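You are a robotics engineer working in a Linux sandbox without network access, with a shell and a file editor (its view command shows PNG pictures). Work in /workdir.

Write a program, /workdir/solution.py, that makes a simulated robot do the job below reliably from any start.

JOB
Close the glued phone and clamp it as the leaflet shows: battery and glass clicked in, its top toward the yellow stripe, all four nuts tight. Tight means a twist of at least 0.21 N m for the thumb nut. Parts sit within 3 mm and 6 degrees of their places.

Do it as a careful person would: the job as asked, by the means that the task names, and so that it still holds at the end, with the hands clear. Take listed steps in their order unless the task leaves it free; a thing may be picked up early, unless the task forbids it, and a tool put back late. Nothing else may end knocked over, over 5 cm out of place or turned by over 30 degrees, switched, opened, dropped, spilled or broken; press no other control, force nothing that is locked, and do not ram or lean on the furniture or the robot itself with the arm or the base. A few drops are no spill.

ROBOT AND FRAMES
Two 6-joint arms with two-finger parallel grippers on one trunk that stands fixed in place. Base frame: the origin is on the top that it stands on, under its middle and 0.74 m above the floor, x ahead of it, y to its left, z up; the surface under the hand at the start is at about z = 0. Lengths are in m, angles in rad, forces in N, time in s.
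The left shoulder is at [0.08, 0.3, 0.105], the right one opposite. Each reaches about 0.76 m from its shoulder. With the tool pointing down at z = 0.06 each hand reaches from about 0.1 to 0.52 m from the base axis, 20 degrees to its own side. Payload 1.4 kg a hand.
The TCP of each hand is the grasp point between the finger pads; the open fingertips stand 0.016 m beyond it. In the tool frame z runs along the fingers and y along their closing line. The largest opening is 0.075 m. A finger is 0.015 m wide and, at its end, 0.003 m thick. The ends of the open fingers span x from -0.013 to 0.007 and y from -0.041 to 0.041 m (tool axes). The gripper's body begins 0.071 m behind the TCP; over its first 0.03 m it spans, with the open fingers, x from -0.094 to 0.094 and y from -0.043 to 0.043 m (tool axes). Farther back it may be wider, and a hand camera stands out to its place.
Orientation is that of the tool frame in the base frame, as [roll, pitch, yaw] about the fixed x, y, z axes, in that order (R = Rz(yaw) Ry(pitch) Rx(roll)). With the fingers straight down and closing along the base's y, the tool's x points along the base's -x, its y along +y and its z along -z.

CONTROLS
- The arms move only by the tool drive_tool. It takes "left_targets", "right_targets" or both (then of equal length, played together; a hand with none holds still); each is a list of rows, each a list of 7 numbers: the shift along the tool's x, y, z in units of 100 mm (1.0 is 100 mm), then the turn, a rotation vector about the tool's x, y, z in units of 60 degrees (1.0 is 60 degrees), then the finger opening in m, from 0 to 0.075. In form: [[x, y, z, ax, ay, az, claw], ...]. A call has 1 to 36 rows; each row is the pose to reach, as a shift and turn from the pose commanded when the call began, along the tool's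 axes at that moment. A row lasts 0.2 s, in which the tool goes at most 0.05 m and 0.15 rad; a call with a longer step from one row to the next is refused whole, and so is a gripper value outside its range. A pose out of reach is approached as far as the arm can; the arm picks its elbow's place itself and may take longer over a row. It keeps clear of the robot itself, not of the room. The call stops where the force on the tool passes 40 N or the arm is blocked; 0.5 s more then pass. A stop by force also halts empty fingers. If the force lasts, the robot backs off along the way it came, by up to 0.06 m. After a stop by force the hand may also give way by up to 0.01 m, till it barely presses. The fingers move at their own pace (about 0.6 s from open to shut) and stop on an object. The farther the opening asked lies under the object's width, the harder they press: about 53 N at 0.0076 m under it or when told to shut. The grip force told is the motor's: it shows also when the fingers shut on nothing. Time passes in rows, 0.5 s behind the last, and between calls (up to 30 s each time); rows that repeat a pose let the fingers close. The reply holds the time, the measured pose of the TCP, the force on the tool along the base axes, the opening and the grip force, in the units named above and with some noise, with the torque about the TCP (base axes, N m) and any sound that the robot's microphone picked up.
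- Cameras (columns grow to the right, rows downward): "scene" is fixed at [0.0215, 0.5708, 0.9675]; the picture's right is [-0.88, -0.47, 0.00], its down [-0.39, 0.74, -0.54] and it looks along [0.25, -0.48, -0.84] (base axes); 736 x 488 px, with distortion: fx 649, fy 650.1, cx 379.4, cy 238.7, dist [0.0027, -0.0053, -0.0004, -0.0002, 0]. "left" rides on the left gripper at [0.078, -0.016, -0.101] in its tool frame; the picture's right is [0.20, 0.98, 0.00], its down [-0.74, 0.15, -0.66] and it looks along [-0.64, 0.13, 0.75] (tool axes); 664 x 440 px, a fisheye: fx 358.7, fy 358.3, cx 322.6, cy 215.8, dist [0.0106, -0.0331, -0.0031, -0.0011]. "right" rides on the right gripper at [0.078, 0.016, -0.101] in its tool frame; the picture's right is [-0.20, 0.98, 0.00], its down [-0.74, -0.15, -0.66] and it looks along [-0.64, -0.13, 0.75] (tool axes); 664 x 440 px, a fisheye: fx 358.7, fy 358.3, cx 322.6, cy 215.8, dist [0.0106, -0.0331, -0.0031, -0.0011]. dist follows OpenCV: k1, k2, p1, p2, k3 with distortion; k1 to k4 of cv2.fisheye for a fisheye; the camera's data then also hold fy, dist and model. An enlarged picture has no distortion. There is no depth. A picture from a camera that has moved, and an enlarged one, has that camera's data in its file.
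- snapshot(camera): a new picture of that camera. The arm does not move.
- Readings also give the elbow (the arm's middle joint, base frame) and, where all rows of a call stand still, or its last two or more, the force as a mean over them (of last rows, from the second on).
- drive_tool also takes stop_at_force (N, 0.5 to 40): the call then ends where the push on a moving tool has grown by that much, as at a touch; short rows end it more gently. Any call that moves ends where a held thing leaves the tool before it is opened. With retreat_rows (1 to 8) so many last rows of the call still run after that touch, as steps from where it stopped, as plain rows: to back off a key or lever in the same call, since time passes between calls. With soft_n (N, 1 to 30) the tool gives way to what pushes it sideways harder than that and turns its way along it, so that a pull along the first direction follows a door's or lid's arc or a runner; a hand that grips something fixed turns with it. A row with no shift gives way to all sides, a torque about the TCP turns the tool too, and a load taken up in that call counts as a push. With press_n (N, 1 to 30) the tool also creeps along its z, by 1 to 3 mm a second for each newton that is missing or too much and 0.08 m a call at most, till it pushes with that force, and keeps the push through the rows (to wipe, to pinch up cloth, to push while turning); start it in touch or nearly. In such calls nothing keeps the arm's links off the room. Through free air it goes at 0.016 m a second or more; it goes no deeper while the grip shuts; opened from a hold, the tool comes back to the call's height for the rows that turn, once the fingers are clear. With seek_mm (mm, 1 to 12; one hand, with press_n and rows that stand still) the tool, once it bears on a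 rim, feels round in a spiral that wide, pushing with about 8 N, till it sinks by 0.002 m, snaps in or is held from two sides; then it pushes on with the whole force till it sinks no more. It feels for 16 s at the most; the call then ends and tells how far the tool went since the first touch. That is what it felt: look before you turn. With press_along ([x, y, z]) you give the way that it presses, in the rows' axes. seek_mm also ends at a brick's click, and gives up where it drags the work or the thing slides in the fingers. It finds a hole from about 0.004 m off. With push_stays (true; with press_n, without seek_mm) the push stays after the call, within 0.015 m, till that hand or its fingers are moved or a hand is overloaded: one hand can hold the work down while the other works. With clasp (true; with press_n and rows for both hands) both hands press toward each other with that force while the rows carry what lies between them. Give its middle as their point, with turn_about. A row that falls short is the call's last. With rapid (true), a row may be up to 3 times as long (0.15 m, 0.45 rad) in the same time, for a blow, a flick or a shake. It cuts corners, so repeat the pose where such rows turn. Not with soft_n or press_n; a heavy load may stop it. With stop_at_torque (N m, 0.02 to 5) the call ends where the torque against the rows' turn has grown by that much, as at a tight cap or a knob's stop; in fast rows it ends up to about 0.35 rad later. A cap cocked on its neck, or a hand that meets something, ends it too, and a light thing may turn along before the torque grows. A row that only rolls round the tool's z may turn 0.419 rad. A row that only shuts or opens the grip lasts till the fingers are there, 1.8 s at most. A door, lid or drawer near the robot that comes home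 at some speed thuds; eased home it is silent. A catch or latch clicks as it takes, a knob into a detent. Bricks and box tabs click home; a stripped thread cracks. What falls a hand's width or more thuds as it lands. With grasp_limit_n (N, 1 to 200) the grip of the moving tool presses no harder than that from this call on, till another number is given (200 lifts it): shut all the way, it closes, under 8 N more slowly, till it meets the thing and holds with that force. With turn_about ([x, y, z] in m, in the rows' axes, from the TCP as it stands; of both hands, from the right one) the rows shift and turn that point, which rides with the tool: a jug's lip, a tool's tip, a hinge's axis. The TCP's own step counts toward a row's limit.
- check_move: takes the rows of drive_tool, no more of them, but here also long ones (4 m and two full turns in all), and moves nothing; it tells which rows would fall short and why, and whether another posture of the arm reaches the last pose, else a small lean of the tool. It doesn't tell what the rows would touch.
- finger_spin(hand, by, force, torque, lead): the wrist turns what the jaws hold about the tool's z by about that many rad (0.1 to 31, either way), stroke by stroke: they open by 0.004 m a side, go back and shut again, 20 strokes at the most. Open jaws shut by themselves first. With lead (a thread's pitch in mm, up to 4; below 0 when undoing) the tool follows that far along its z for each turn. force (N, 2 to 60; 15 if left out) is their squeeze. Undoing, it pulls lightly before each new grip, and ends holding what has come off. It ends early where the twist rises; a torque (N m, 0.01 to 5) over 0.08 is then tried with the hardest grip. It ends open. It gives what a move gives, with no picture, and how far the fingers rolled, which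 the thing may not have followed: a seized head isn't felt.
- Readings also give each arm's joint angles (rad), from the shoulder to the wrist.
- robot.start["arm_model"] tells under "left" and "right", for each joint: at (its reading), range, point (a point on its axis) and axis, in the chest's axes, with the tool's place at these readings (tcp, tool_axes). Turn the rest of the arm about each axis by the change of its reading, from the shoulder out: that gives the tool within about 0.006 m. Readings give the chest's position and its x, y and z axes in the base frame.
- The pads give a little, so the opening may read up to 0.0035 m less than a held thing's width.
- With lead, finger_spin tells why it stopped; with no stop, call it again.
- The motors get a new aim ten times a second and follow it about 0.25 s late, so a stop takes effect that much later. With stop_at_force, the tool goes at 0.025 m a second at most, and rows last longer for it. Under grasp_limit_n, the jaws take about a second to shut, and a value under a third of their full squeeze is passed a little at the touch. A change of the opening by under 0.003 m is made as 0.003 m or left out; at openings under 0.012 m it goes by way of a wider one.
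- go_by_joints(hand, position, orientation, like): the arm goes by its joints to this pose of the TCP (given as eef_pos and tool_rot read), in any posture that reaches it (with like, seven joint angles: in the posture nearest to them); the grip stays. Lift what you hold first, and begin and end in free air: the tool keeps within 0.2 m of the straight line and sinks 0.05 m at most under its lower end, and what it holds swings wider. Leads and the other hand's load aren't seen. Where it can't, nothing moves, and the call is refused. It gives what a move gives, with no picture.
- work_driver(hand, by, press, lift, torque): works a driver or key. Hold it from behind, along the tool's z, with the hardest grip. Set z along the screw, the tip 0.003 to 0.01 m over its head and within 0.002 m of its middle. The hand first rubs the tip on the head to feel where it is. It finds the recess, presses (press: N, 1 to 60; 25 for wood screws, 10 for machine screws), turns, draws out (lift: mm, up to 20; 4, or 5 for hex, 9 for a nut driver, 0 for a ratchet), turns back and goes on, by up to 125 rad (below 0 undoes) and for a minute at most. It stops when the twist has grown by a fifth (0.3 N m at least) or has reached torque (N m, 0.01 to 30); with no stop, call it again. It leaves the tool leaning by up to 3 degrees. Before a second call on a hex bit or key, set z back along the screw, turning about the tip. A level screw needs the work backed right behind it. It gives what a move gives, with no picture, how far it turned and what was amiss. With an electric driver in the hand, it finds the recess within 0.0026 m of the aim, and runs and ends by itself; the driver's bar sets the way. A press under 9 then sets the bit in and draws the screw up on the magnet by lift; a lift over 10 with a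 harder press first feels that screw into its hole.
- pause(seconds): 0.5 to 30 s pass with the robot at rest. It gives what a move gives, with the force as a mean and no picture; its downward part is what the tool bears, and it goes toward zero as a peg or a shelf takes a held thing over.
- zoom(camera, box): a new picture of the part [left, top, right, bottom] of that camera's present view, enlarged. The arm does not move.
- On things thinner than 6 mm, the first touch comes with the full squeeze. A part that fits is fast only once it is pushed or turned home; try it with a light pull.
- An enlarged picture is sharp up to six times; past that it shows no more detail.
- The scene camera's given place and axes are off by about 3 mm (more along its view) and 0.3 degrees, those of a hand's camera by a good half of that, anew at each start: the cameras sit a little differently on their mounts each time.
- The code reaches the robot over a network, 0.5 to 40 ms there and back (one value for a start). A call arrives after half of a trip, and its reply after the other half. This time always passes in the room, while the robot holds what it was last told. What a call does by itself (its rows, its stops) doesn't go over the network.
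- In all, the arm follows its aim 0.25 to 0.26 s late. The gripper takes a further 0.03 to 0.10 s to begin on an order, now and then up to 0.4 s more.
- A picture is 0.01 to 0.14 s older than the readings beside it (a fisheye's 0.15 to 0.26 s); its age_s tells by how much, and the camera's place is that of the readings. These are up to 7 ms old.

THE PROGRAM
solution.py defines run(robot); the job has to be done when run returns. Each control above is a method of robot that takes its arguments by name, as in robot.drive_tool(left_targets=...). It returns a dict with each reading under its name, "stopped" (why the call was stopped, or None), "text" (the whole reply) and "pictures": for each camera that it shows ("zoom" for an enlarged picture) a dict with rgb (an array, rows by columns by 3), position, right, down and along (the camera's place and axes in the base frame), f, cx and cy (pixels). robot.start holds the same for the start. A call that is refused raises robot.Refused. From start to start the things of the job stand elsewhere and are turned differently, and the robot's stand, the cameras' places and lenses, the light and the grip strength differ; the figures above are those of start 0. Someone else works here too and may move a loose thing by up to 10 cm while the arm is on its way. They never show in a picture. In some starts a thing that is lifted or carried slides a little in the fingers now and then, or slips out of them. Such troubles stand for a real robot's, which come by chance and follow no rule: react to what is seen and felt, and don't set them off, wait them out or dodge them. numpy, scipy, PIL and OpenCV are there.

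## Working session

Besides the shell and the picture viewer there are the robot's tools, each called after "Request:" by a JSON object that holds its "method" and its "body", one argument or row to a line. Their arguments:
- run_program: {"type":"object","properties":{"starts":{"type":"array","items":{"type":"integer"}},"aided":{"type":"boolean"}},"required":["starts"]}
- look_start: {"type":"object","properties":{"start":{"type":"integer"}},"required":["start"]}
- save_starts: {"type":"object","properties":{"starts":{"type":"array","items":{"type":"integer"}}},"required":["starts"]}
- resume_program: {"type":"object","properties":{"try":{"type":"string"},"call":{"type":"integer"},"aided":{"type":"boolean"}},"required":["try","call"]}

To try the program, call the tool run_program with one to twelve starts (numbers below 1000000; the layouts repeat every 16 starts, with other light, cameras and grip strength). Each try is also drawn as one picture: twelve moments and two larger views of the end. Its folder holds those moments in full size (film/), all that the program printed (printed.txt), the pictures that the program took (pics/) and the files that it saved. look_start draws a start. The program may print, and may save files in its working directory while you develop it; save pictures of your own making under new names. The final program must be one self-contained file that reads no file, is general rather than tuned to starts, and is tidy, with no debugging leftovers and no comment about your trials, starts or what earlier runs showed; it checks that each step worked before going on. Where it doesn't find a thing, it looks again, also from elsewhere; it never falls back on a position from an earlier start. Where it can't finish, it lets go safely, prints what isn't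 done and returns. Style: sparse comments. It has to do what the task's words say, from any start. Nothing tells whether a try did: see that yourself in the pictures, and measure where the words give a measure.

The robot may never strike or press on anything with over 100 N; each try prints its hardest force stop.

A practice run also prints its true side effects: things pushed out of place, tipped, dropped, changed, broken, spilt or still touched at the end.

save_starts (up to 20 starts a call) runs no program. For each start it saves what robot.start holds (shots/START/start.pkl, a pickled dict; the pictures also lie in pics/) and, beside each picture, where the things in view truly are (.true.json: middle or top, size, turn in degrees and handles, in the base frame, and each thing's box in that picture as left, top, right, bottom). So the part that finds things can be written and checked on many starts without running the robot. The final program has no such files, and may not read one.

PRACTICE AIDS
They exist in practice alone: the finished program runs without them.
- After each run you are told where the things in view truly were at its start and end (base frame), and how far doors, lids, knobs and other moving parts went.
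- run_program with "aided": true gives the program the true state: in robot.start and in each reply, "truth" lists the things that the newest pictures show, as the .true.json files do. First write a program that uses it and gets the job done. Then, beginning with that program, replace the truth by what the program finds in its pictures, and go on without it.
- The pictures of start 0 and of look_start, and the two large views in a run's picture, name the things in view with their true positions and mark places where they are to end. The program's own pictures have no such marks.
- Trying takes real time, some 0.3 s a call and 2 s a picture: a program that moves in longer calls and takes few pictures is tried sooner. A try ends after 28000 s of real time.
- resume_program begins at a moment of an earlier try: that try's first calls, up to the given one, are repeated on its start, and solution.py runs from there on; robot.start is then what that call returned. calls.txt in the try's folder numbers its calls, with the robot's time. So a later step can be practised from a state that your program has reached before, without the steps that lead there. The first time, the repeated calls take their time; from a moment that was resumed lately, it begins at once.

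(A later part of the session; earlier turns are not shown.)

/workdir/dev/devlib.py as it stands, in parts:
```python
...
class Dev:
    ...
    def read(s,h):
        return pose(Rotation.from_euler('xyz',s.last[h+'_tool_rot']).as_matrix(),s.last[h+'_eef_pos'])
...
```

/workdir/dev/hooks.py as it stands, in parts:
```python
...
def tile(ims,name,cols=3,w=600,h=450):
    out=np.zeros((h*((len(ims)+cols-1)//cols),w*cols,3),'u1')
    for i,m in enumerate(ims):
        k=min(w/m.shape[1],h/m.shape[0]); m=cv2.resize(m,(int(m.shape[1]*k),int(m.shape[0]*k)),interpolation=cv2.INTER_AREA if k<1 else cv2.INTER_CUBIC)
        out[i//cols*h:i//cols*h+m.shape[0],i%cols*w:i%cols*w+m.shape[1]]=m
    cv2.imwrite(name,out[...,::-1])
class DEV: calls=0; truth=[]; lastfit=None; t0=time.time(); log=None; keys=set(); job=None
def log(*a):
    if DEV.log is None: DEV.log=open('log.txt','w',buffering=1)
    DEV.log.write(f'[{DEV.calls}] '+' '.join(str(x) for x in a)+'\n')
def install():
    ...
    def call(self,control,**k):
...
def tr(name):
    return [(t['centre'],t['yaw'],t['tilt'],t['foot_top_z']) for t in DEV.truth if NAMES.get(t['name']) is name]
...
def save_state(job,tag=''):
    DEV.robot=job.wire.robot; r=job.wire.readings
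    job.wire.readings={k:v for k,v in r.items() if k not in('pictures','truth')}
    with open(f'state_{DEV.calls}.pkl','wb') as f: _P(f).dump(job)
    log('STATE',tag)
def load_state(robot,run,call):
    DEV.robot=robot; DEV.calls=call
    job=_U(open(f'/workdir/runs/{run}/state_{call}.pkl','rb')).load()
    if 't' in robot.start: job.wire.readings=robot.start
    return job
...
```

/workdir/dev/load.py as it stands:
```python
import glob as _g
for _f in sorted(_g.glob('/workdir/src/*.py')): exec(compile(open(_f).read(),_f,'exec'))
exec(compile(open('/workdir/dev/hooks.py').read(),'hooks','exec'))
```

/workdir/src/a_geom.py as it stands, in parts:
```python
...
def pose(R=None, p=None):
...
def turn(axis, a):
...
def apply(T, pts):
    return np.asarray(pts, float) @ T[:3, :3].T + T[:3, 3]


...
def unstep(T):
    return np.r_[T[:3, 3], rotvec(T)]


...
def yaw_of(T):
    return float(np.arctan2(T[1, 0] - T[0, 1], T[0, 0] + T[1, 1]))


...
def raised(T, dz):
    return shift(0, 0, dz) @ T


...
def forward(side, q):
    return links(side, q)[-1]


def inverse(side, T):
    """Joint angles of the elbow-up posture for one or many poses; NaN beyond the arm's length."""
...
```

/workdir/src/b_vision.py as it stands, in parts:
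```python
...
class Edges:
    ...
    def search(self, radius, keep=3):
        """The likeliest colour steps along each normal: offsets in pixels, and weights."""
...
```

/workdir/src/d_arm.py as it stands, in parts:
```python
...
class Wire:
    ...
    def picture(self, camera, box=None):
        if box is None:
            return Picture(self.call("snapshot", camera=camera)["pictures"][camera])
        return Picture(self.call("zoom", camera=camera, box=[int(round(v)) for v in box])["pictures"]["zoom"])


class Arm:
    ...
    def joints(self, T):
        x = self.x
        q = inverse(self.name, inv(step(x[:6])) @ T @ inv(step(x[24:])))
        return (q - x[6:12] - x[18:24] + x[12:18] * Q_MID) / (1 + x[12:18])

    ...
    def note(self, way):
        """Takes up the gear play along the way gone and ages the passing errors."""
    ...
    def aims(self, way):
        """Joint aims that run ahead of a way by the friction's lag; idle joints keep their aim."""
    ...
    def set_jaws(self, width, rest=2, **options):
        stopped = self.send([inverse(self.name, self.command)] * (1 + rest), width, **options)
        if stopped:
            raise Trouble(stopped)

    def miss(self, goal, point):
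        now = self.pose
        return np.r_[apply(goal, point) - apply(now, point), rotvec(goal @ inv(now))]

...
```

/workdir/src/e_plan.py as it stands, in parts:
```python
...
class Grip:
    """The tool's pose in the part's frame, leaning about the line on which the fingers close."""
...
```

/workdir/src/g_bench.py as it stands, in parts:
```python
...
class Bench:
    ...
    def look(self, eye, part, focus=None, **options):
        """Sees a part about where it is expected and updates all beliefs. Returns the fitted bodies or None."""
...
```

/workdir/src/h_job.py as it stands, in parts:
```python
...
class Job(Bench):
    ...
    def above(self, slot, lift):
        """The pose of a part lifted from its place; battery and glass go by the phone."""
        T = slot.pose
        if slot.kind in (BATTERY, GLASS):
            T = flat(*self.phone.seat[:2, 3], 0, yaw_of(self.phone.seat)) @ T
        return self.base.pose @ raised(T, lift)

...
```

```bash
cd /workdir; cut -c1-200 runs/015_start0/log.txt | head -120
```

```text
[586] range -70.0 170.0 3.6662391787853545
[587] limit lag [ 0.54  0.39  1.12 -1.16  0.8  -0.37] F [ 0.64 -2.39  5.25] T [ 0.08 -0.17 -0.04] open 25.5 13.4 t 636.2 3
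[588] first lag [ 0.49 -0.34  0.7  -0.75 -0.26  1.01] F [ 0.75 -2.34  1.89] T [0.04 0.05 0.05] open 25.5 13.4 t 639.3 14
[590] back lag [-0.21 -0.5   0.13 -0.02  0.06 -0.04] F [ 2.68 -1.22  0.5 ] T [ 0.    0.   -0.01] open 35.7 0.1 t 647.8 22
[592]  obs left base OK sup 0.94 n 97 z 0.9 [ 0.2 -0.2 -0.5 -0.  -0.  -0.1] x 0.95 fits 1 0.2s
[592] [([0.321, 0.072, 0.067], 179.0, 0, [0.06, 0.075]), ([0.376, 0.03, 0.03], -90.0, 0, [0.0, 0.061])]
[592] nut [ -0.13  -0.21   5.53   0.09  -0.13 -75.63] 5.495371557836707 miss [-1.29 -1.06  1.06 -0.17  0.22 -0.49]
[593] shut lag [-0.16 -0.43  0.04 -0.11  0.01 -0.05] F [ 1.66 -0.63  0.41] T [-0.02  0.05 -0.08] open 26.9 14.2 t 649.7 28
[594] fwd lag [ 0.49 -0.66  0.64 -0.79  0.05  0.73] F [ 1.28 -1.79  1.28] T [0.06 0.05 0.04] open 25.5 14.3 t 657.1 57
[596] back lag [-0.23 -0.38  0.1  -0.08  0.04 -0.04] F [ 1.91 -0.72  0.01] T [-0.02 -0.01  0.  ] open 36.4 0.1 t 665.6 67
[598]  obs left base OK sup 0.93 n 99 z 1.0 [ 0.4 -0.4 -0.9 -0.1 -0.  -0.1] x 0.91 fits 1 0.2s
[598] [([0.321, 0.072, 0.066], -47.0, 0, [0.059, 0.074]), ([0.376, 0.03, 0.03], -90.0, 0, [0.0, 0.061])]
[598] nut [ -0.14  -0.18   4.82   0.1   -0.07 -62.73] 4.82870489117004 miss [-0.5  -1.13  0.67 -0.19  0.16 -0.34]
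[599] shut lag [-0.24 -0.29 -0.01 -0.01  0.07 -0.04] F [ 1.23 -0.4   0.38] T [ 0.04 -0.01  0.  ] open 26.9 13.6 t 667.5 75
[600] fwd lag [ 0.49 -0.29  0.21 -0.34  0.11  0.84] F [ 0.95 -2.16  1.86] T [0.16 0.1  0.06] open 25.5 13.9 t 674.8 106
[602] back lag [-0.3  -0.42  0.24 -0.15  0.07 -0.47] F [ 1.18 -0.85 -0.04] T [ 0.03 -0.04  0.01] open 36.4 0.1 t 683.3 117
[604]  obs left base OK sup 0.93 n 103 z 1.1 [ 0.2 -0.1 -0.9 -0.1 -0.   0.1] x 0.97 fits 1 0.1s
[604] [([0.321, 0.072, 0.066], 87.0, 0, [0.058, 0.073]), ([0.376, 0.03, 0.03], -90.0, 0, [0.0, 0.061])]
[604] nut [ -0.14  -0.16   4.26   0.06  -0.1  -76.79] 4.162038224503373 miss [-0.52 -0.83  0.18 -0.2   0.27  0.06]
[605] shut lag [-0.25 -0.32  0.12 -0.12  0.06 -0.25] F [ 1.61 -0.78  0.35] T [ 0.01 -0.01 -0.02] open 26.9 13.5 t 685.4 124
[606] fwd lag [ 0.39 -0.68  0.79 -0.69  0.44  1.05] F [ 0.91 -1.57  1.4 ] T [ 0.   -0.08  0.01] open 26.9 12.3 t 692.7 154
[608] back lag [-0.31 -0.6   0.46 -0.35  0.03 -0.39] F [ 0.83 -0.11 -0.3 ] T [ 0.01  0.01 -0.06] open 36.0 0.1 t 701.2 163
[610]  obs left base OK sup 0.93 n 103 z 0.7 [ 0.5 -0.5  0.3  0.  -0.1 -0.1] x 0.96 fits 1 0.1s
[610] [([0.321, 0.072, 0.065], -150.0, 0, [0.058, 0.073]), ([0.376, 0.03, 0.03], -90.0, 0, [0.0, 0.061])]
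[610] nut [ -0.11  -0.19   3.56   0.09  -0.1  -74.56] 3.4953715578367066 miss [-0.84 -0.85  0.46 -0.23  0.12 -0.07]
[611] shut lag [-0.32 -0.35  0.14 -0.11 -0.03 -0.41] F [ 2.04 -0.87  0.34] T [ 0.03  0.07 -0.01] open 27.3 14.3 t 703.0 170
[612] fwd lag [ 0.25 -0.59  0.45 -0.35  0.24  0.65] F [ 0.98 -1.91  1.11] T [0.01 0.02 0.04] open 27.3 13.4 t 710.4 197
[614] back lag [-0.08 -0.33  0.23 -0.12  0.13  0.14] F [ 2.4  -1.12  0.64] T [0.01 0.   0.  ] open 36.0 0.1 t 718.8 205
[616]  obs left base OK sup 0.90 n 99 z 1.0 [ 0.1 -0.  -0.8 -0.1 -0.  -0. ] x 0.94 fits 1 0.1s
[616] [([0.321, 0.072, 0.064], -30.0, 0, [0.057, 0.072]), ([0.376, 0.03, 0.03], -90.0, 0, [0.0, 0.061])]
[616] nut [ -0.12  -0.18   2.91   0.09  -0.09 -74.44] 2.82870489117004 miss [-0.4  -0.22 -0.13 -0.19  0.32 -0.33]
[617] shut lag [-0.13 -0.37  0.27 -0.23  0.08  0.15] F [ 1.17 -0.52  0.24] T [ 0.05  0.04 -0.01] open 25.5 13.5 t 720.9 213
[618] fwd lag [ 0.27 -0.45  0.56 -0.54  0.42  0.58] F [-0.23 -0.88  1.66] T [-0.05 -0.07  0.03] open 25.5 13.6 t 728.2 243
[620] back lag [-0.19 -0.51  0.41 -0.24  0.08 -0.2 ] F [ 2.31 -0.62  0.24] T [ 0.    0.   -0.04] open 35.7 0.1 t 736.7 252
[622]  obs left base OK sup 0.90 n 99 z 0.5 [ 0.2 -0.   0.1  0.  -0.  -0.1] x 0.95 fits 4 0.6s
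[622] [([0.321, 0.072, 0.064], 88.0, 0, [0.056, 0.071]), ([0.376, 0.03, 0.03], -90.0, 0, [0.0, 0.061])]
[622] nut [ -0.12  -0.17   2.38   0.04  -0.09 -75.81] 2.1620382245033736 miss [-0.87 -0.46  0.33 -0.18  0.22 -0.17]
[623] shut lag [-0.19 -0.43  0.31 -0.27  0.05 -0.2 ] F [ 1.63 -0.61  0.34] T [0.04 0.02 0.  ] open 26.9 13.7 t 739.0 260
[624] fwd lag [ 0.41 -0.61  0.63 -0.83  0.01  0.81] F [ 0.2  -1.46  0.88] T [-0.09 -0.08  0.03] open 25.5 14.7 t 746.3 285
[626] back lag [-0.16 -0.22 -0.03  0.01  0.11 -0.26] F [ 2.41 -0.6   0.69] T [0.02 0.04 0.  ] open 36.4 0.1 t 754.8 296
[628]  obs left base OK sup 0.92 n 102 z 0.8 [ 0.4 -0.3 -0.6 -0.  -0.  -0.1] x 0.93 fits 1 0.2s
[628] [([0.321, 0.072, 0.063], -138.0, 0, [0.056, 0.071]), ([0.376, 0.03, 0.03], -90.0, 0, [0.0, 0.061])]
[628] nut [ -0.15  -0.11   1.61   0.1   -0.1  -64.05] 1.495371557836707 miss [-0.11 -1.22  0.54 -0.2   0.31 -0.06]
[629] shut lag [-0.12 -0.3   0.1  -0.13  0.19 -0.22] F [ 0.18  0.5  -0.1 ] T [-0.08  0.01 -0.05] open 27.3 12.7 t 756.7 304
[630] fwd lag [ 0.28 -0.39  0.42 -0.5   0.09  0.52] F [ 0.71 -1.84  2.01] T [-0.03 -0.04  0.  ] open 26.2 8.7 t 764.0 333
[632] back lag [-0.06 -0.65  0.43 -0.23  0.14 -0.02] F [ 1.57 -0.52 -0.05] T [ 0.   -0.01 -0.01] open 36.4 0.0 t 772.5 343
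[634]  obs left base OK sup 0.95 n 104 z 0.6 [-0.1  0.1  0.5  0.1 -0.  -0. ] x 0.73 fits 4 0.6s
[634] [([0.321, 0.072, 0.063], -8.0, 0, [0.055, 0.07]), ([0.376, 0.03, 0.03], -90.0, 0, [0.0, 0.061])]
[634] nut [ -0.06  -0.14   0.98   0.05  -0.04 -74.34] 0.8287048911700404 miss [-0.63  0.25  0.98 -0.28  0.2  -0.14]
[634] STATE near 0.0008287048911700404 -1.2217304763960306 2.96705972839036
[635] shut lag [-0.05 -0.5   0.25 -0.15  0.04 -0.02] F [ 2.16 -1.03  0.29] T [0.   0.08 0.01] open 27.3 13.5 t 774.8 352
[636] step 160 lag [ 0.35  0.34 -0.78  0.78  0.53  0.9 ] F [-1.91  0.47 -0.15] T [ 0.07 -0.01 -0.02] open 27.3 14.1 t 776.1 357
[637] step 150 lag [ 0.4   0.11 -0.4   0.38  0.54  0.85] F [-2.05  0.42  0.18] T [0.03 0.01 0.02] open 27.3 13.3 t 777.5 362
[638] step 140 lag [ 0.17  0.16 -0.45  0.33  0.26  0.73] F [-2.51  1.11 -0.16] T [0.02 0.   0.04] open 27.3 13.0 t 778.8 367
[639] step 130 lag [-0.38  0.36 -0.71  0.62 -0.07  0.6 ] F [-2.06  0.83 -0.36] T [0.01 0.04 0.03] open 27.3 13.1 t 780.2 373
[640] step 120 lag [-0.26  0.17 -0.36  0.26 -0.08  0.46] F [-2.76  1.31 -0.06] T [-0.07 -0.07  0.04] open 27.3 13.3 t 781.5 378
[641] step 110 lag [-0.29  0.62 -0.95  0.85 -0.34  0.75] F [-2.16  1.29 -0.15] T [-0.13 -0.01  0.05] open 27.3 12.9 t 782.9 383
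[642] step 100 lag [-0.19  0.38 -0.59  0.51 -0.33  0.58] F [-2.86  2.46 -0.01] T [-0.1  -0.01  0.04] open 27.3 13.7 t 784.2 388
[643] step 90 lag [-0.2   0.49 -0.73  0.65 -0.27  0.59] F [-2.19  1.74  0.12] T [-0.04  0.    0.03] open 27.3 14.0 t 785.6 394
[644] step 80 lag [-0.28  0.31 -0.49  0.36 -0.32  0.65] F [-2.38  1.85  0.09] T [-0.12  0.    0.04] open 27.3 13.5 t 786.9 399
[645] step 70 lag [-0.28  0.71 -1.    0.83 -0.12  0.68] F [-1.65  1.96  0.05] T [-0.11  0.    0.05] open 27.3 13.4 t 788.3 404
[646] step 60 lag [-0.33  0.46 -0.65  0.47  0.07  0.66] F [-2.05  2.07 -0.44] T [-0.02 -0.03  0.08] open 27.3 13.3 t 789.6 409
[647] step 50 lag [-0.32  0.19 -0.25  0.18  0.09  0.75] F [-0.64  1.64  0.29] T [-0.07  0.06  0.06] open 27.3 13.4 t 791.0 414
[648] step 40 lag [-0.33 -0.57  0.5  -0.48  0.11  0.66] F [ 2.4  -1.26  0.33] T [0.01 0.06 0.06] open 27.3 13.2 t 792.3 419
[649] step 30 lag [-0.36 -0.49  0.35 -0.3  -0.04  0.42] F [ 2.43 -1.76  1.54] T [-0.01  0.04  0.04] open 27.3 13.0 t 793.6 424
[650] step 20 lag [-0.27 -0.32  0.11 -0.06 -0.21  0.37] F [ 3.13 -2.46  1.08] T [-0.02  0.13  0.03] open 27.3 12.5 t 795.0 429
[651] step 10 lag [-0.29 -0.65  0.51 -0.45 -0.34  0.78] F [ 1.21 -1.77  0.71] T [0.01 0.01 0.1 ] open 27.3 13.6 t 796.3 435
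[652] step 0 lag [-0.37 -0.71  0.62 -0.57 -0.51  0.6 ] F [ 0.84 -0.79 -0.15] T [ 0.   -0.09  0.04] open 27.3 12.8 t 797.7 441
[653] step -10 lag [-0.4  -0.53  0.37 -0.29 -0.39  0.47] F [ 1.99 -2.22  0.75] T [0.03 0.1  0.04] open 27.3 13.1 t 799.0 446
[654] step -20 lag [-0.21 -0.59  0.41 -0.27 -0.19  0.75] F [ 2.19 -1.93  1.17] T [0.02 0.12 0.05] open 27.3 12.8 t 800.4 452
[655] step -30 lag [-0.23 -0.53  0.31 -0.17 -0.18  0.64] F [ 2.27 -2.38  0.61] T [0.03 0.15 0.06] open 27.3 12.8 t 801.7 457
[656] step -40 lag [-0.24 -0.55  0.36 -0.26 -0.13  0.69] F [ 1.02 -0.53  0.07] T [0.01 0.07 0.02] open 27.3 13.1 t 803.1 462
[657] step -50 lag [-0.3  -0.48  0.3  -0.17 -0.14  0.58] F [ 1.92 -1.46  0.54] T [-0.11 -0.03  0.02] open 27.3 13.0 t 804.4 468
[658] step -60 lag [ 0.25 -0.48  0.22  0.01  0.18  0.78] F [ 1.39 -2.72  1.23] T [0.07 0.08 0.06] open 27.3 13.0 t 805.8 474
[659] step -70 lag [ 0.22 -0.64  0.44 -0.26  0.25  0.6 ] F [ 1.72 -2.62  0.46] T [0.14 0.03 0.04] open 27.3 12.6 t 807.1 479
[662] shut lag [-0.09 -0.54  0.22 -0.13  0.13 -0.06] F [ 1.33 -0.66  0.43] T [0.04 0.   0.06] open 26.9 14.3 t 817.1 494
[663] step 160 lag [ 0.1   0.25 -0.6   0.55  0.37  0.46] F [-2.21  0.62 -0.22] T [0.06 0.   0.02] open 26.9 13.7 t 818.5 500
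[664] step 150 lag [ 0.2   0.24 -0.52  0.47  0.44  0.53] F [-2.36  1.31 -0.04] T [-0.05 -0.08  0.05] open 26.9 13.7 t 819.8 505
[665] step 140 lag [ 0.09  0.24 -0.48  0.39  0.36  0.67] F [-2.76  1.25  0.  ] T [-0.12 -0.07  0.04] open 26.9 13.1 t 821.2 510
[666] step 130 lag [-0.38  0.53 -0.82  0.79  0.02  0.56] F [-1.89  1.57  0.11] T [0.04 0.04 0.04] open 26.9 14.0 t 822.5 516
[667] step 120 lag [-0.31  0.28 -0.43  0.39  0.05  0.6 ] F [-1.92  1.93 -0.06] T [-0.14 -0.01  0.07] open 26.9 13.4 t 823.9 521
[668] step 110 lag [-0.3   0.42 -0.6   0.53 -0.09  0.63] F [-0.5   1.32  0.51] T [-0.01  0.    0.04] open 26.9 13.0 t 825.2 527
[669] step 100 lag [-0.25  0.36 -0.49  0.45 -0.08  0.75] F [-0.46  1.72  0.35] T [-0.1   0.01  0.06] open 26.9 13.3 t 826.5 532
[670] step 90 lag [-0.29  0.2  -0.28  0.25 -0.19  0.61] F [-0.02  0.29  0.38] T [0.03 0.02 0.03] open 26.9 13.4 t 827.9 537
[671] step 80 lag [-0.24  0.26 -0.36  0.33 -0.17  0.58] F [-2.26  2.32 -0.07] T [-0.12  0.02  0.04] open 26.9 13.2 t 829.2 543
[672] step 70 lag [-0.3   0.2  -0.27  0.3  -0.23  0.48] F [-1.25  0.89  0.18] T [-0.11  0.04  0.05] open 26.9 12.9 t 830.6 548
[673] step 60 lag [-0.24  0.47 -0.63  0.65 -0.04  0.52] F [-1.38  2.14  0.1 ] T [-0.1   0.01  0.07] open 26.9 13.4 t 831.9 554
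[674] step 50 lag [-0.28  0.24 -0.33  0.32  0.14  0.63] F [-1.68  1.55 -0.05] T [ 0.03 -0.09  0.06] open 26.9 12.9 t 833.3 560
[675] step 40 lag [-0.26 -0.38  0.17  0.25  0.27  0.55] F [ 1.8  -1.17  0.62] T [ 0.   -0.05  0.1 ] open 26.9 12.6 t 834.6 566
[676] step 30 lag [-0.25 -0.58  0.46 -0.05 -0.13  0.53] F [ 1.69 -1.65  0.07] T [ 0.04 -0.06  0.05] open 26.9 12.9 t 836.0 571
[677] step 20 lag [-0.21 -0.54  0.42 -0.22 -0.31  0.95] F [ 1.53 -0.92 -0.42] T [0.   0.14 0.05] open 26.9 13.4 t 837.3 577
[678] step 10 lag [-0.11 -0.44  0.23 -0.06 -0.3   0.55] F [ 0.96 -1.04  0.51] T [-0.03 -0.11  0.06] open 26.9 12.5 t 838.6 583
[679] step 0 lag [-0.16 -0.49  0.32 -0.09 -0.2   0.69] F [ 1.53 -1.86  0.96] T [ 0.01 -0.06  0.06] open 26.9 13.1 t 840.0 589
[680] step -10 lag [-0.19 -0.56  0.4  -0.21 -0.04  0.86] F [ 1.82 -2.01  0.81] T [-0.01 -0.04  0.05] open 26.9 13.3 t 841.3 594
[681] step -20 lag [-0.13 -0.35  0.09  0.03  0.29  0.59] F [ 2.65 -1.36  0.74] T [0.01 0.14 0.05] open 26.9 12.7 t 842.7 599
[682] step -30 lag [-0.27 -0.8   0.77 -0.62  0.14  0.63] F [ 1.39 -0.87  0.52] T [-0.06 -0.07  0.01] open 26.9 12.5 t 844.0 604
[683] step -40 lag [-0.13 -0.54  0.35 -0.14 -0.44  0.81] F [ 1.98 -2.01  0.88] T [0.08 0.09 0.06] open 26.9 11.7 t 845.3 609
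[684] step -50 lag [-0.02 -0.52  0.3  -0.13 -0.45  0.92] F [ 1.14 -1.17  0.33] T [0.06 0.11 0.09] open 26.9 13.1 t 846.7 614
[685] step -60 lag [ 0.4  -0.53  0.28 -0.11 -0.26  1.1 ] F [ 0.55 -1.73  0.37] T [-0.12 -0.05  0.09] open 26.9 12.2 t 848.0 618
[686] step -70 lag [ 0.34 -0.41  0.03  0.28 -0.16  1.25] F [ 0.44 -2.37  0.96] T [-0.12 -0.04  0.09] open 26.9 14.3 t 849.4 623
[689] shut lag [-0.11 -0.56  0.26 -0.25  0.06  0.1 ] F [ 1.63 -0.39  0.27] T [-0.01  0.01  0.06] open 25.9 8.0 t 859.2 636
[690] step 160 lag [ 0.08  0.29 -0.56  0.23  0.6   1.55] F [-0.19 -0.39  0.01] T [0.07 0.05 0.12] open 26.6 11.8 t 860.5 640
[691] step 150 lag [ 0.14  0.12 -0.27  0.05  0.51  1.22] F [-2.51  1.65 -0.25] T [-0.03 -0.02  0.09] open 27.3 10.5 t 861.9 644
[692] step 140 lag [-0.28  0.7  -1.01  0.85  0.3   1.04] F [-1.33  1.26  0.06] T [0.04 0.08 0.04] open 27.3 10.4 t 863.2 649
[693] step 130 lag [-0.19  0.55 -0.7   0.72  0.26  0.53] F [-1.57  0.89  0.13] T [0.01 0.03 0.01] open 26.2 8.2 t 865.1 655
[694] step 120 lag [-0.23  0.31 -0.37  0.2   0.09  1.42] F [-1.87  1.89  0.21] T [0.03 0.02 0.13] open 26.2 9.2 t 866.4 659
[695] step 110 lag [-0.5   0.64 -0.77  0.68 -0.01  1.52] F [-0.27  0.82  0.3 ] T [0.07 0.08 0.11] open 26.9 14.5 t 867.8 664
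[696] step 100 lag [-0.33  0.31 -0.28  0.28  0.11  1.2 ] F [-1.13  1.77  0.34] T [-0.1   0.01  0.09] open 27.3 10.6 t 869.1 668
[697] step 90 lag [-0.39  0.6  -0.7   0.68  0.2   0.57] F [-0.88  0.74  0.43] T [0.07 0.06 0.05] open 26.9 8.2 t 870.5 673
[698] step 80 lag [-0.19  0.41 -0.29  0.56 -0.12  0.24] F [-1.47  1.54  0.09] T [-0.06 -0.04  0.01] open 25.5 8.2 t 871.8 678
[699] step 70 lag [-0.42  0.57 -0.56  0.35  0.38  1.68] F [-1.87  1.96 -0.34] T [-0.02  0.02  0.15] open 26.2 11.6 t 873.1 683
[700] step 60 lag [-0.38  0.56 -0.63  0.19  0.25  1.41] F [-2.26  1.66 -0.75] T [ 0.04 -0.04  0.12] open 27.3 9.6 t 875.0 689
[701] step 50 lag [-0.32  0.43 -0.39 -0.47 -0.26  1.15] F [-2.58  1.91 -0.07] T [ 0.05 -0.05  0.08] open 27.3 10.9 t 876.4 693
[702] step 40 lag [-0.11 -0.    0.18  0.13 -0.24  0.7 ] F [ 1.97 -1.3   1.04] T [-0.01  0.08  0.04] open 26.6 9.8 t 878.2 699
[703] step 30 lag [-0.21 -0.37  0.5   0.33  0.09  1.26] F [ 1.88 -1.16  0.63] T [-0.01 -0.02  0.11] open 25.5 8.8 t 879.5 704
[704] step 20 lag [-0.21 -0.47  0.71  0.23  0.2   1.68] F [ 1.94 -1.88  0.82] T [-0.01 -0.04  0.13] open 26.6 13.6 t 880.9 708
[705] step 10 lag [ 0.02 -0.27  0.49  0.86 -0.73  1.58] F [ 2.16 -2.85  1.93] T [ 0.01 -0.02  0.12] open 27.3 11.2 t 882.2 712
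[706] step 0 lag [ 0.31 -0.35  0.65  0.71 -1.18  0.92] F [ 0.85 -1.96  1.1 ] T [-0.02 -0.01  0.06] open 25.5 9.4 t 883.6 717
[707] step -10 lag [ 0.19 -0.33  0.73  0.75 -1.97  1.04] F [-0.21 -2.15  0.33] T [0.01 0.09 0.1 ] open 24.8 9.3 t 885.4 724
[708] NEWKEYS {'stopped in row 4 (left hand)': 'the held thing left the tool; the commanded pose is now the measured one'}
```

```bash
cd /workdir; cut -c1-200 runs/015_start0/log.txt | tail -n +121; sed -n '684,692p' runs/015_start0/calls.txt; tail -3 runs/015_start0/calls.txt
```

```text
[708] STOP stopped in row 4 (left hand): the held thing left the tool; the commanded pose is now the measured one
[708] TEXT stopped in row 4 (left hand): the held thing left the tool; the commanded pose is now the measured one
[708] step -20 lag [0. 0. 0. 0. 0. 0.] F [ 0.25 -4.17  0.84] T [-0.05  0.02  0.02] open 5.6 0.1 t 887.3 729
[709] step -30 lag [ 0.72 -0.6   0.86  0.27 -4.3   0.33] F [-2.42 -4.99  0.13] T [-0.01  0.02  0.07] open 0.0 13.8 t 888.6 732
[710] step -40 lag [ 0.93 -0.59  0.93  0.12 -4.56  0.56] F [-1.7  -5.82  1.27] T [-0.01  0.07  0.04] open 0.0 13.6 t 890.0 736
[711] step -50 lag [ 1.32 -0.24  0.5   0.19 -4.84  0.03] F [-3.45 -6.03  1.  ] T [-0.01  0.03  0.03] open 0.0 14.4 t 891.3 740
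[712] step -60 lag [ 1.41 -0.36  0.56 -0.13 -4.66  0.15] F [-3.81 -5.02  0.89] T [-0.03  0.    0.05] open 0.0 13.2 t 892.7 744
[713] step -70 lag [ 1.43 -0.2   0.31 -0.22 -4.7   0.11] F [-2.31 -5.97  1.25] T [0.05 0.01 0.04] open 0.0 13.7 t 894.0 748
684 846.7 s drive_tool
685 848.0 s drive_tool
686 849.4 s drive_tool
687 850.3 s drive_tool
688 857.7 s drive_tool
689 859.2 s drive_tool
690 860.5 s drive_tool
691 861.9 s drive_tool
692 863.2 s drive_tool
713 894.0 s drive_tool
714 895.6 s drive_tool
715 903.1 s drive_tool
```

View /workdir/runs/015_start0/dbg/0634_base.jpg

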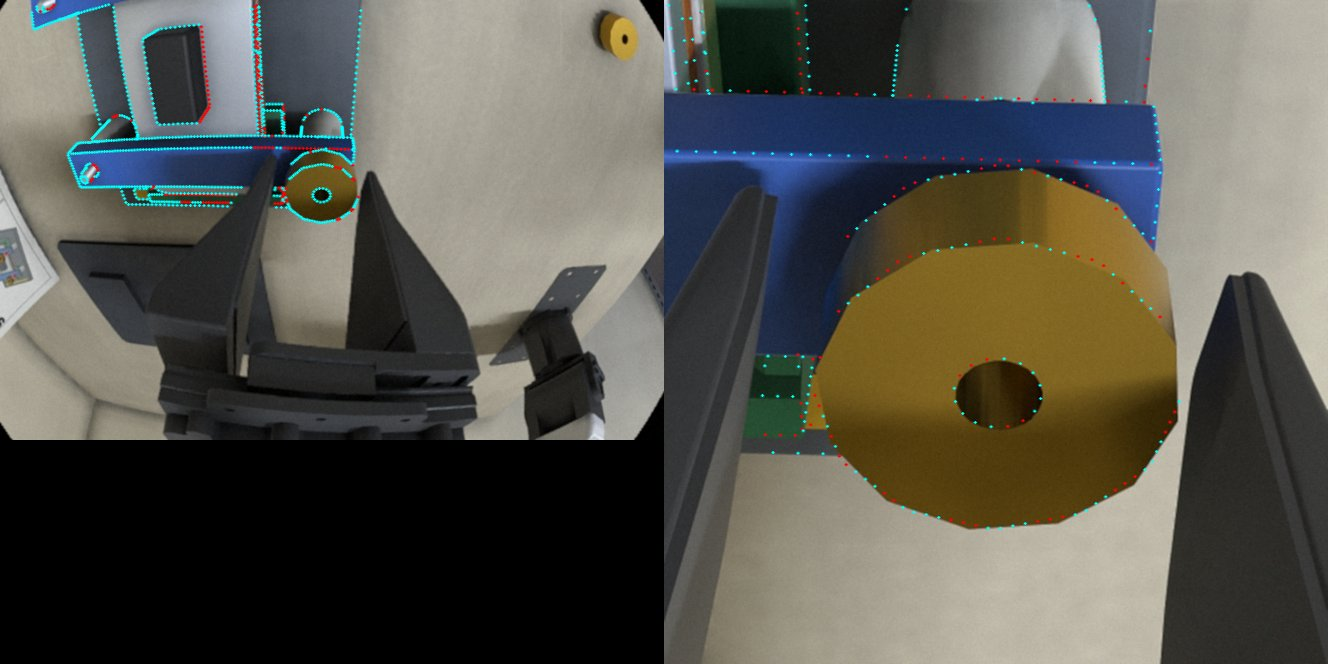

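```bash
cd /workdir; cat > solution.py <<'E'
exec(open('/workdir/dev/load.py').read())
def nuts():
    return [(t['centre'],t['yaw'],t['tilt'],t['foot_top_z']) for t in DEV.truth if t['name']=='thumb nut' and t['foot_top_z'][0]>0.03]+tr(BASE)
def send(self, aims, jaws=None, **options):
        jaws = np.broadcast_to(self.jaws if jaws is None else jaws, len(aims))
        batch=list(zip(aims,jaws))
        targets = [[*map(float, unstep(inv(self.command) @ forward(self.name, q)) / (UNITS * ([100] * 3 + [60] * 3))),
                        float(np.clip(width, 0, WIDE_OPEN))] for q, width in batch]
        stopped = self.wire.call("drive_tool", **{self.name + "_targets": targets}, **options)["stopped"]
        self.jaws = batch[-1][1]
        self.command = self.reading if stopped else forward(self.name, batch[-1][0])
        self.note([] if stopped else [q for q, _ in batch])
        return stopped
def run(robot):
    install(); job=load_state(robot,'015_start0',634); t0=time.time()
    try:
        arm=job.arms[0]; slot=[s for s in job.slots if s.kind is NUT][0]; part=slot.part
        grip=Grip(NUT.grips[0],0)
        def at(yaw,lift): return job.above(slot,lift)@turn('z',yaw)@grip.pose
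        lo,hi=-70*DEG,170*DEG; span=hi-lo; lift=0.98*MM
        def state(tag):
            lag=(inverse(arm.name,arm.command)-inverse(arm.name,arm.reading))/DEG
            log(tag,'lag',lag,'F',arm.force,'T',arm.torque,'open',round(arm.opening*1000,1),arm.wire.readings['left_finger_force'],'t',arm.wire.readings['t'],round(time.time()-t0),'yaw',round(yaw_of(inv(job.above(slot,0))@arm.pose@inv(grip.pose))/DEG,1),job.wire.sounds)
        def stroke(a,b,l0,l1,pace=0.135,**k):
            n=int(abs(b-a)/pace)+1
            if pace>0.15:
                n+=2; v=np.minimum(np.minimum(np.arange(1,n+1),np.arange(n,0,-1))/3,1); ss=np.cumsum(v)/v.sum()
            else: ss=np.arange(1,n+1)/n
            way=[arm.joints(at(a+(b-a)*s,l0+(l1-l0)*s)) for s in ss]; aims=arm.aims(way)
            return send(arm,aims+aims[-1:]*2,rapid=pace>0.15,**k)
        arm.set_jaws(0,rest=1,grasp_limit_n=200); state('shut')
        l1=lift-span/2/np.pi*MM; stroke(hi,lo,lift,l1,0.33); lift=l1; state('fwd'); job.wire.picture('left'); log(nuts())
        arm.set_jaws(0.036,rest=1); stroke(lo,hi,lift,lift,0.36); state('back')
        slot.seat=raised(slot.pose,lift)@turn('z',lo)
        focus=apply(job.base.pose@slot.seat,NUT.shape.points)
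        seen=job.look(arm,job.base,focus,extra={part:np.array([.4,.4,.7,.3,.3,10])}); log(nuts())
        log('nut',unstep(inv(slot.pose)@seen[part].local)/UNITS,lift/MM,'miss',arm.miss(at(hi,lift),(0,0,TIP))/UNITS)
        arm.set_jaws(0,rest=1); state('shut')
        stroke(hi,lo,lift,lift-0.66*MM,0.33); lift-=0.66*MM; state('fwd'); job.wire.picture('left'); log(nuts())
        arm.set_jaws(0.036,rest=1); stroke(lo,hi,lift,lift,0.36); state('back')
        slot.seat=raised(slot.pose,lift)@turn('z',lo)
        seen=job.look(arm,job.base,focus,extra={part:np.array([.4,.4,.7,.3,.3,10])}); log(nuts())
        log('nut',unstep(inv(slot.pose)@seen[part].local)/UNITS,lift/MM,'miss',arm.miss(at(hi,lift),(0,0,TIP))/UNITS)
        save_state(job,str(lift))
        arm.set_jaws(0,rest=1); state('shut')
        a=hi
        for k in range(26):
            st=stroke(a,a-5*DEG,lift,lift); a-=5*DEG; state(f'step {a/DEG:.0f}')
            if k%3==2: job.wire.picture('left'); log(nuts())
            if st: break
        job.wire.picture('left'); log(nuts())
    except Exception: log(traceback.format_exc())
E
```

```text
(no output)
```

Request:
{"method": "resume_program", "body": {
  "try": "015_start0",
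  "call": 634,
  "aided": true
}}

```text
start 0: the program ran to its end; ended at 809 s after 32 calls; force stops 0; side effects: none; picture: runs/016_start0/film.png
truly, at the start (base frame, m): clamp base middle [0.376, 0.03, 0.03], turned -90.0 degrees; end cradle middle [0.496, 0.082, 0.011], turned 13.0 degrees; end cradle middle [0.222, 0.094, 0.011], turned -105.0 degrees; stop sleeve middle [0.36, 0.38, 0.014], turned 50.0 degrees; stop sleeve middle [0.472, 0.464, 0.014], turned 61.0 degrees; stop sleeve middle [0.255, -0.178, 0.014], turned -89.0 degrees; stop sleeve middle [0.178, -0.176, 0.014], turned 157.0 degrees; clamp bar middle [0.601, 0.401, 0.005], turned -67.0 degrees; clamp bar middle [0.368, -0.428, 0.005], turned -69.0 degrees; glued phone middle [0.408, 0.26, 0.016], turned -88.0 degrees; pressure pad middle [0.516, -0.329, 0.013], turned -178.0 degrees; thumb nut middle [0.201, 0.297, 0.008], turned 78.0 degrees; thumb nut middle [0.152, -0.008, 0.008], turned 117.0 degrees; thumb nut middle [0.484, -0.071, 0.008], turned -132.0 degrees; thumb nut middle [0.259, -0.104, 0.008], turned -29.0 degrees; slim battery pack middle [0.396, -0.199, 0.014], turned -92.0 degrees
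truly, at the end (base frame, m): clamp base middle [0.376, 0.03, 0.03], turned -90.0 degrees; end cradle middle [0.376, 0.081, 0.027], turned 90.0 degrees; end cradle middle [0.376, -0.021, 0.027], turned -90.0 degrees; stop sleeve middle [0.321, 0.071, 0.03], turned 30.0 degrees; stop sleeve middle [0.431, 0.071, 0.03], turned -14.0 degrees; stop sleeve middle [0.321, -0.011, 0.03], turned -80.0 degrees; stop sleeve middle [0.431, -0.011, 0.03], turned -76.0 degrees; clamp bar middle [0.375, 0.071, 0.049], turned -90.0 degrees; clamp bar middle [0.376, -0.013, 0.049], turned -90.0 degrees; glued phone middle [0.377, 0.03, 0.028], turned -90.0 degrees; pressure pad middle [0.376, 0.03, 0.047], turned -90.0 degrees; thumb nut middle [0.321, 0.072, 0.061], turned -151.0 degrees; thumb nut middle [0.152, -0.008, 0.008], turned 117.0 degrees; thumb nut middle [0.484, -0.071, 0.008], turned -132.0 degrees; thumb nut middle [0.259, -0.104, 0.008], turned -29.0 degrees; front glass middle [0.377, 0.03, 0.032], turned -90.0 degrees
```

```bash
cd /workdir; cut -c1-200 runs/016_start0/log.txt | head -120
```

```text
[635] shut lag [-0.09 -0.64  0.38 -0.24 -0.   -0.17] F [ 2.14 -0.99  0.65] T [ 0.07  0.18 -0.03] open 26.9 53.1 t 773.8 2 yaw 170.1 snap
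[636] fwd lag [ 0.38 -0.7   0.33 -0.16  0.74  0.48] F [ 1.1  -2.12  0.42] T [ 0.12 -0.05 -0.01] open 26.9 52.9 t 777.7 14 yaw -70.0 snap
[637] [([0.321, 0.072, 0.062], 112.0, 0, [0.054, 0.069]), ([0.376, 0.03, 0.03], -90.0, 0, [0.0, 0.061])]
[639] back lag [-0.28 -0.4   0.09  0.06 -0.03 -0.15] F [ 2.56 -0.95  0.44] T [ 0.01  0.   -0.01] open 35.7 0.0 t 782.5 20 yaw 170.2 snap
[641]  obs left base OK sup 0.94 n 106 z 1.0 [ 0.7 -0.5 -0.7 -0.1 -0.  -0.1] x 0.78 fits 4 0.5s
[641] [([0.321, 0.072, 0.062], 112.0, 0, [0.054, 0.069]), ([0.376, 0.03, 0.03], -90.0, 0, [0.0, 0.061])]
[641] nut [ -0.01  -0.17   0.45   0.04  -0.05 -77.08] 0.3133333333333332 miss [-0.88 -0.93  0.84 -0.1   0.23 -0.26]
[642] shut lag [-0.23 -0.45  0.17 -0.21  0.1   0.03] F [1.22 0.11 0.07] T [ 0.03  0.13 -0.01] open 26.2 53.0 t 784.5 26 yaw 170.4 snap
[643] fwd lag [ 0.41 -0.67  0.68 -0.56  0.07  2.19] F [ 0.79 -3.15  1.85] T [ 0.2  -0.04  0.25] open 24.8 53.1 t 788.4 38 yaw -68.4 snap
[644] [([0.321, 0.072, 0.061], -134.0, 0, [0.054, 0.069]), ([0.376, 0.03, 0.03], -90.0, 0, [0.0, 0.061])]
[646] back lag [-0.16 -0.72  0.58 -0.31  0.16 -0.22] F [ 1.36 -0.5   0.08] T [ 0.04  0.   -0.01] open 36.0 0.1 t 793.4 43 yaw 170.0 snap
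[648]  obs left base OK sup 0.89 n 104 z 0.9 [-0.4 -0.7 -0.  -0.1  0.   0. ] x 0.90 fits 4 0.5s
[648] [([0.321, 0.072, 0.061], -134.0, 0, [0.054, 0.069]), ([0.376, 0.03, 0.03], -90.0, 0, [0.0, 0.061])]
[648] nut [ -0.07  -0.24  -0.31   0.1   -0.06 -59.72] -0.3466666666666668 miss [-1.24 -0.3   1.04 -0.31  0.2  -0.04]
[648] STATE -0.0003466666666666668
[649] shut lag [-0.22 -0.69  0.49 -0.42 -0.04 -0.33] F [ 2.56 -0.61  0.54] T [-0.02  0.26 -0.03] open 26.2 53.4 t 795.1 49 yaw 170.0 snap
[650] step 165 lag [ 0.21  0.25 -0.55  0.52  0.82  0.89] F [-2.    1.49 -0.09] T [-0.03  0.1   0.01] open 25.9 53.3 t 796.3 52 yaw 165.4 snap
[651] step 160 lag [ 0.07  0.32 -0.63  0.47  0.79  1.1 ] F [-1.33  0.85 -0.05] T [-0.03  0.08  0.05] open 24.8 52.9 t 797.4 55 yaw 160.7 snap
[652] step 155 lag [-0.06  0.48 -0.81  0.4   0.83  2.52] F [-1.87  1.    0.1 ] T [0.12 0.03 0.23] open 24.8 52.7 t 798.6 58 yaw 157.1 snap
[653] [([0.321, 0.072, 0.061], -135.0, 0, [0.054, 0.069]), ([0.376, 0.03, 0.03], -90.0, 0, [0.0, 0.061])]
[654] step 150 lag [-0.19  0.52 -0.84  0.41  0.89  2.72] F [-2.32  1.58 -0.4 ] T [ 0.05 -0.03  0.41] open 24.8 52.9 t 799.8 62 yaw 152.2 snap
[655] step 145 lag [-0.36  0.37 -0.64  0.21  0.93  3.14] F [-2.61  2.03  0.43] T [0.13 0.03 0.45] open 24.8 53.2 t 800.9 65 yaw 147.6 snap
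[656] step 140 lag [-0.59  0.27 -0.5   0.05  0.94  3.57] F [-1.91  2.13  0.34] T [0.19 0.1  0.48] open 24.8 53.6 t 802.0 67 yaw 143.0 snap
[657] [([0.321, 0.072, 0.061], -147.0, 0, [0.054, 0.069]), ([0.376, 0.03, 0.03], -90.0, 0, [0.0, 0.061])]
[658] step 135 lag [-0.68  0.4  -0.6  -0.35  0.87  3.88] F [-2.21  1.11 -0.44] T [0.2  0.07 0.58] open 25.2 53.2 t 803.2 72 yaw 138.4 snap
[659] step 130 lag [-0.8   0.36 -0.56 -0.41  0.76  4.34] F [-2.89  1.35  0.18] T [0.19 0.05 0.7 ] open 25.2 53.4 t 804.4 75 yaw 134.0 snap
[660] step 125 lag [-0.92  0.25 -0.46 -0.7   0.8   3.84] F [-2.99  2.73 -0.13] T [0.18 0.03 0.58] open 25.5 52.7 t 805.5 77 yaw 128.6 snap
[661] [([0.321, 0.072, 0.061], -155.0, 0, [0.054, 0.069]), ([0.376, 0.03, 0.03], -90.0, 0, [0.0, 0.061])]
[662] step 120 lag [-1.06  0.23 -0.39  0.16  0.85  3.71] F [-1.59  1.79 -0.45] T [0.11 0.04 0.51] open 25.9 53.1 t 806.7 81 yaw 123.6 snap
[663] step 115 lag [-1.15  0.42 -0.68  0.75  0.91  3.12] F [-0.74  1.78  0.19] T [0.09 0.08 0.44] open 26.2 53.2 t 807.8 84 yaw 118.1 snap
[664] NEWKEYS {'stopped in row 3 (left hand)': 'the held thing left the tool; the commanded pose is now the measured one'}
[664] STOP stopped in row 3 (left hand): the held thing left the tool; the commanded pose is now the measured one
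[664] TEXT stopped in row 3 (left hand): the held thing left the tool; the commanded pose is now the measured one
[664] step 110 lag [0. 0. 0. 0. 0. 0.] F [ 3.63  3.49 -0.01] T [ 0.   -0.04  0.  ] open 0.0 40.7 t 809.3 86 yaw 110.9 snap
[665] [([0.321, 0.072, 0.061], -151.0, 0, [0.054, 0.069]), ([0.376, 0.03, 0.03], -90.0, 0, [0.0, 0.061])]
[666] [([0.321, 0.072, 0.061], -151.0, 0, [0.054, 0.069]), ([0.376, 0.03, 0.03], -90.0, 0, [0.0, 0.061])]
```

```bash
cd /workdir; for r in runs/0*; do n=$(wc -l < $r/calls.txt); echo -n "$(basename $r):$n "; done; echo; grep -l "left the tool" runs/*/log.txt runs/*/printed.txt 2>/dev/null; grep -h "held" runs/0{07,08,09,10,11,12}*/log.txt | awk '{print}' | python3 -c "
import sys,re
for l in sys.stdin:
    m=re.search(r'held ([\d.]+) \[(.*?)\]',l)
    if m:
        v=[abs(float(x)) for x in m.group(2).split()]
        if max(v[:3])>2 or max(v[3:5])>3.5 or float(m.group(1))<0.6: print(l.strip()[:170])
" | head -30; python3 - <<'E'
exec(open('dev/load.py').read())
ims=[cv2.imread(f'shots/{s}/pics/000_scene.png')[...,::-1] for s in range(16)]
tile(ims,'runs/tmp/a.png',4,490,325)
import json
for s in range(16):
    d=json.load(open(f'shots/{s}/pics/000_scene.json')); print(s,np.round(d['position'],2),np.round(d['along'],2),round(d['f']),ims[s].shape[:2],end=' | ')
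E
```

```text
002_start14:1 003_start14:8 004_start0:54 004_start1:54 005_start10:69 005_start12:69 005_start13:69 005_start14:69 005_start28:69 005_start29:69 005_start6:69 005_start8:69 006_start2:110 006_start3:100 006_start4:100 007_start12:126 007_start14:126 007_start5:126 007_start8:126 008_start0:69 008_start13:69 008_start3:69 009_start6:223 009_start8:163 010_start12:433 010_start3:62 010_start8:247 011_start8:251 012_start0:558 012_start12:427 012_start6:662 012_start8:345 013_start0:568 014_start0:602 015_start0:715 016_start0:666 
runs/015_start0/log.txt
runs/016_start0/log.txt
[128]  obs left base OK sup 0.96 n 244 z 1.0 [ 1.2  -0.69 -0.24 -0.13 -0.09 -0.08] held 0.82 [-2.03  0.1   0.44  0.36 -0.84 -0.23] fits 1 0.1s
[48]  obs left base OK sup 0.97 n 305 z 1.8 [-1.7 -1.1  0.2  0.1  0.5 -0.1] held 0.87 [ 2.2  0.2 -0.2  0.3  0.5  0.1] fits 8 0.6s
[496]  obs left base OK sup 0.97 n 279 z 1.4 [ 0.1  0.8  0.2 -0.   0.2 -0.3] held 0.52 [-0.   0.3  0.1 -0.2  0.4  0. ] fits 8 1.1s
[499]  obs left base OK sup 0.96 n 264 z 0.8 [-0.2  0.3  0.5  0.   0.1 -0. ] held 0.52 [ 0.1  0.  -0.1 -0.   0.   0. ] fits 3 0.3s
[506]  obs left base OK sup 0.96 n 261 z 2.2 [-0.4 -0.5  0.8 -0.   0.   0.2] held 0.53 [ 0.1  0.  -0.1 -0.  -0.   0. ] fits 3 0.3s
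[513]  obs left base OK sup 0.94 n 257 z 0.7 [-0.2 -0.3 -0.1 -0.1  0.   0. ] held 0.54 [ 0.1 -0.  -0.1 -0.1 -0.1 -0. ] fits 3 0.2s
[520]  obs left base OK sup 0.97 n 261 z 1.3 [-0.1  0.1  0.4  0.  -0.   0.1] held 0.53 [ 0. -0. -0. -0.  0. -0.] fits 3 0.2s
[526]  obs left base OK sup 0.95 n 259 z 1.8 [ 0.4 -0.3 -0.1 -0.  -0.  -0.1] held 0.54 [ 0.  0. -0.  0. -0.  0.] fits 3 0.2s
[530]  obs left base OK sup 0.94 n 242 z 0.9 [-0.1  0.3  0.5  0.   0.1  0.1] held 0.56 [-0.  -0.1 -0.1 -0.1  0.2 -0. ] fits 3 0.3s
[584]  obs right base OK sup 0.92 n 207 z 1.1 [-0.8  0.2  0.9 -0.   0.  -0.2] held 0.59 [ 0.2  0.   0.1 -0.   0.3 -0. ] fits 8 0.9s
[624]  obs right base OK sup 0.86 n 148 z 1.5 [ 1.4 -0.3  0.   0.  -0.1  0.1] held 0.56 [ 0.2 -0.1  0.   0.2  0.3  0. ] fits 3 0.3s
0 [0.02 0.57 0.97] [ 0.25 -0.48 -0.84] 649 (488, 736) | 1 [ 0.05 -0.35  1.19] [ 0.23  0.18 -0.96] 624 (488, 736) | 2 [-0.06 -0.95  0.4 ] [ 0.43  0.83 -0.37] 623 (488, 736) | 3 [-0.25 -0.52  0.8 ] [ 0.56  0.47 -0.68] 619 (488, 736) | 4 [0.1  0.09 1.14] [ 0.21 -0.22 -0.95] 655 (488, 736) | 5 [-0.3  -0.94  1.14] [ 0.44  0.51 -0.74] 663 (488, 736) | 6 [-0.21 -0.47  0.87] [ 0.49  0.49 -0.72] 663 (488, 736) | 7 [-0.75 -1.46  0.6 ] [ 0.63  0.73 -0.27] 663 (488, 736) | 8 [-0.08 -0.34  1.46] [ 0.23  0.2  -0.95] 663 (488, 736) | 9 [-0.28 -0.83  1.26] [ 0.34  0.46 -0.82] 663 (488, 736) | 10 [-0.1  -0.75  1.27] [ 0.21  0.52 -0.83] 663 (488, 736) | 11 [-0.24 -0.71  0.8 ] [ 0.49  0.5  -0.72] 577 (488, 736) | 12 [-0.05  0.34  0.96] [ 0.25 -0.37 -0.9 ] 549 (488, 736) | 13 [ 0.03 -0.59  0.98] [ 0.25  0.5  -0.83] 552 (488, 736) | 14 [-0.32 -0.5   0.72] [ 0.54  0.56 -0.62] 592 (488, 736) | 15 [-0.22 -0.33  1.4 ] [ 0.34  0.21 -0.92] 663 (488, 736) | grep: runs/007*/log.txt: No such file or directory
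grep: runs/008*/log.txt: No such file or directory
```

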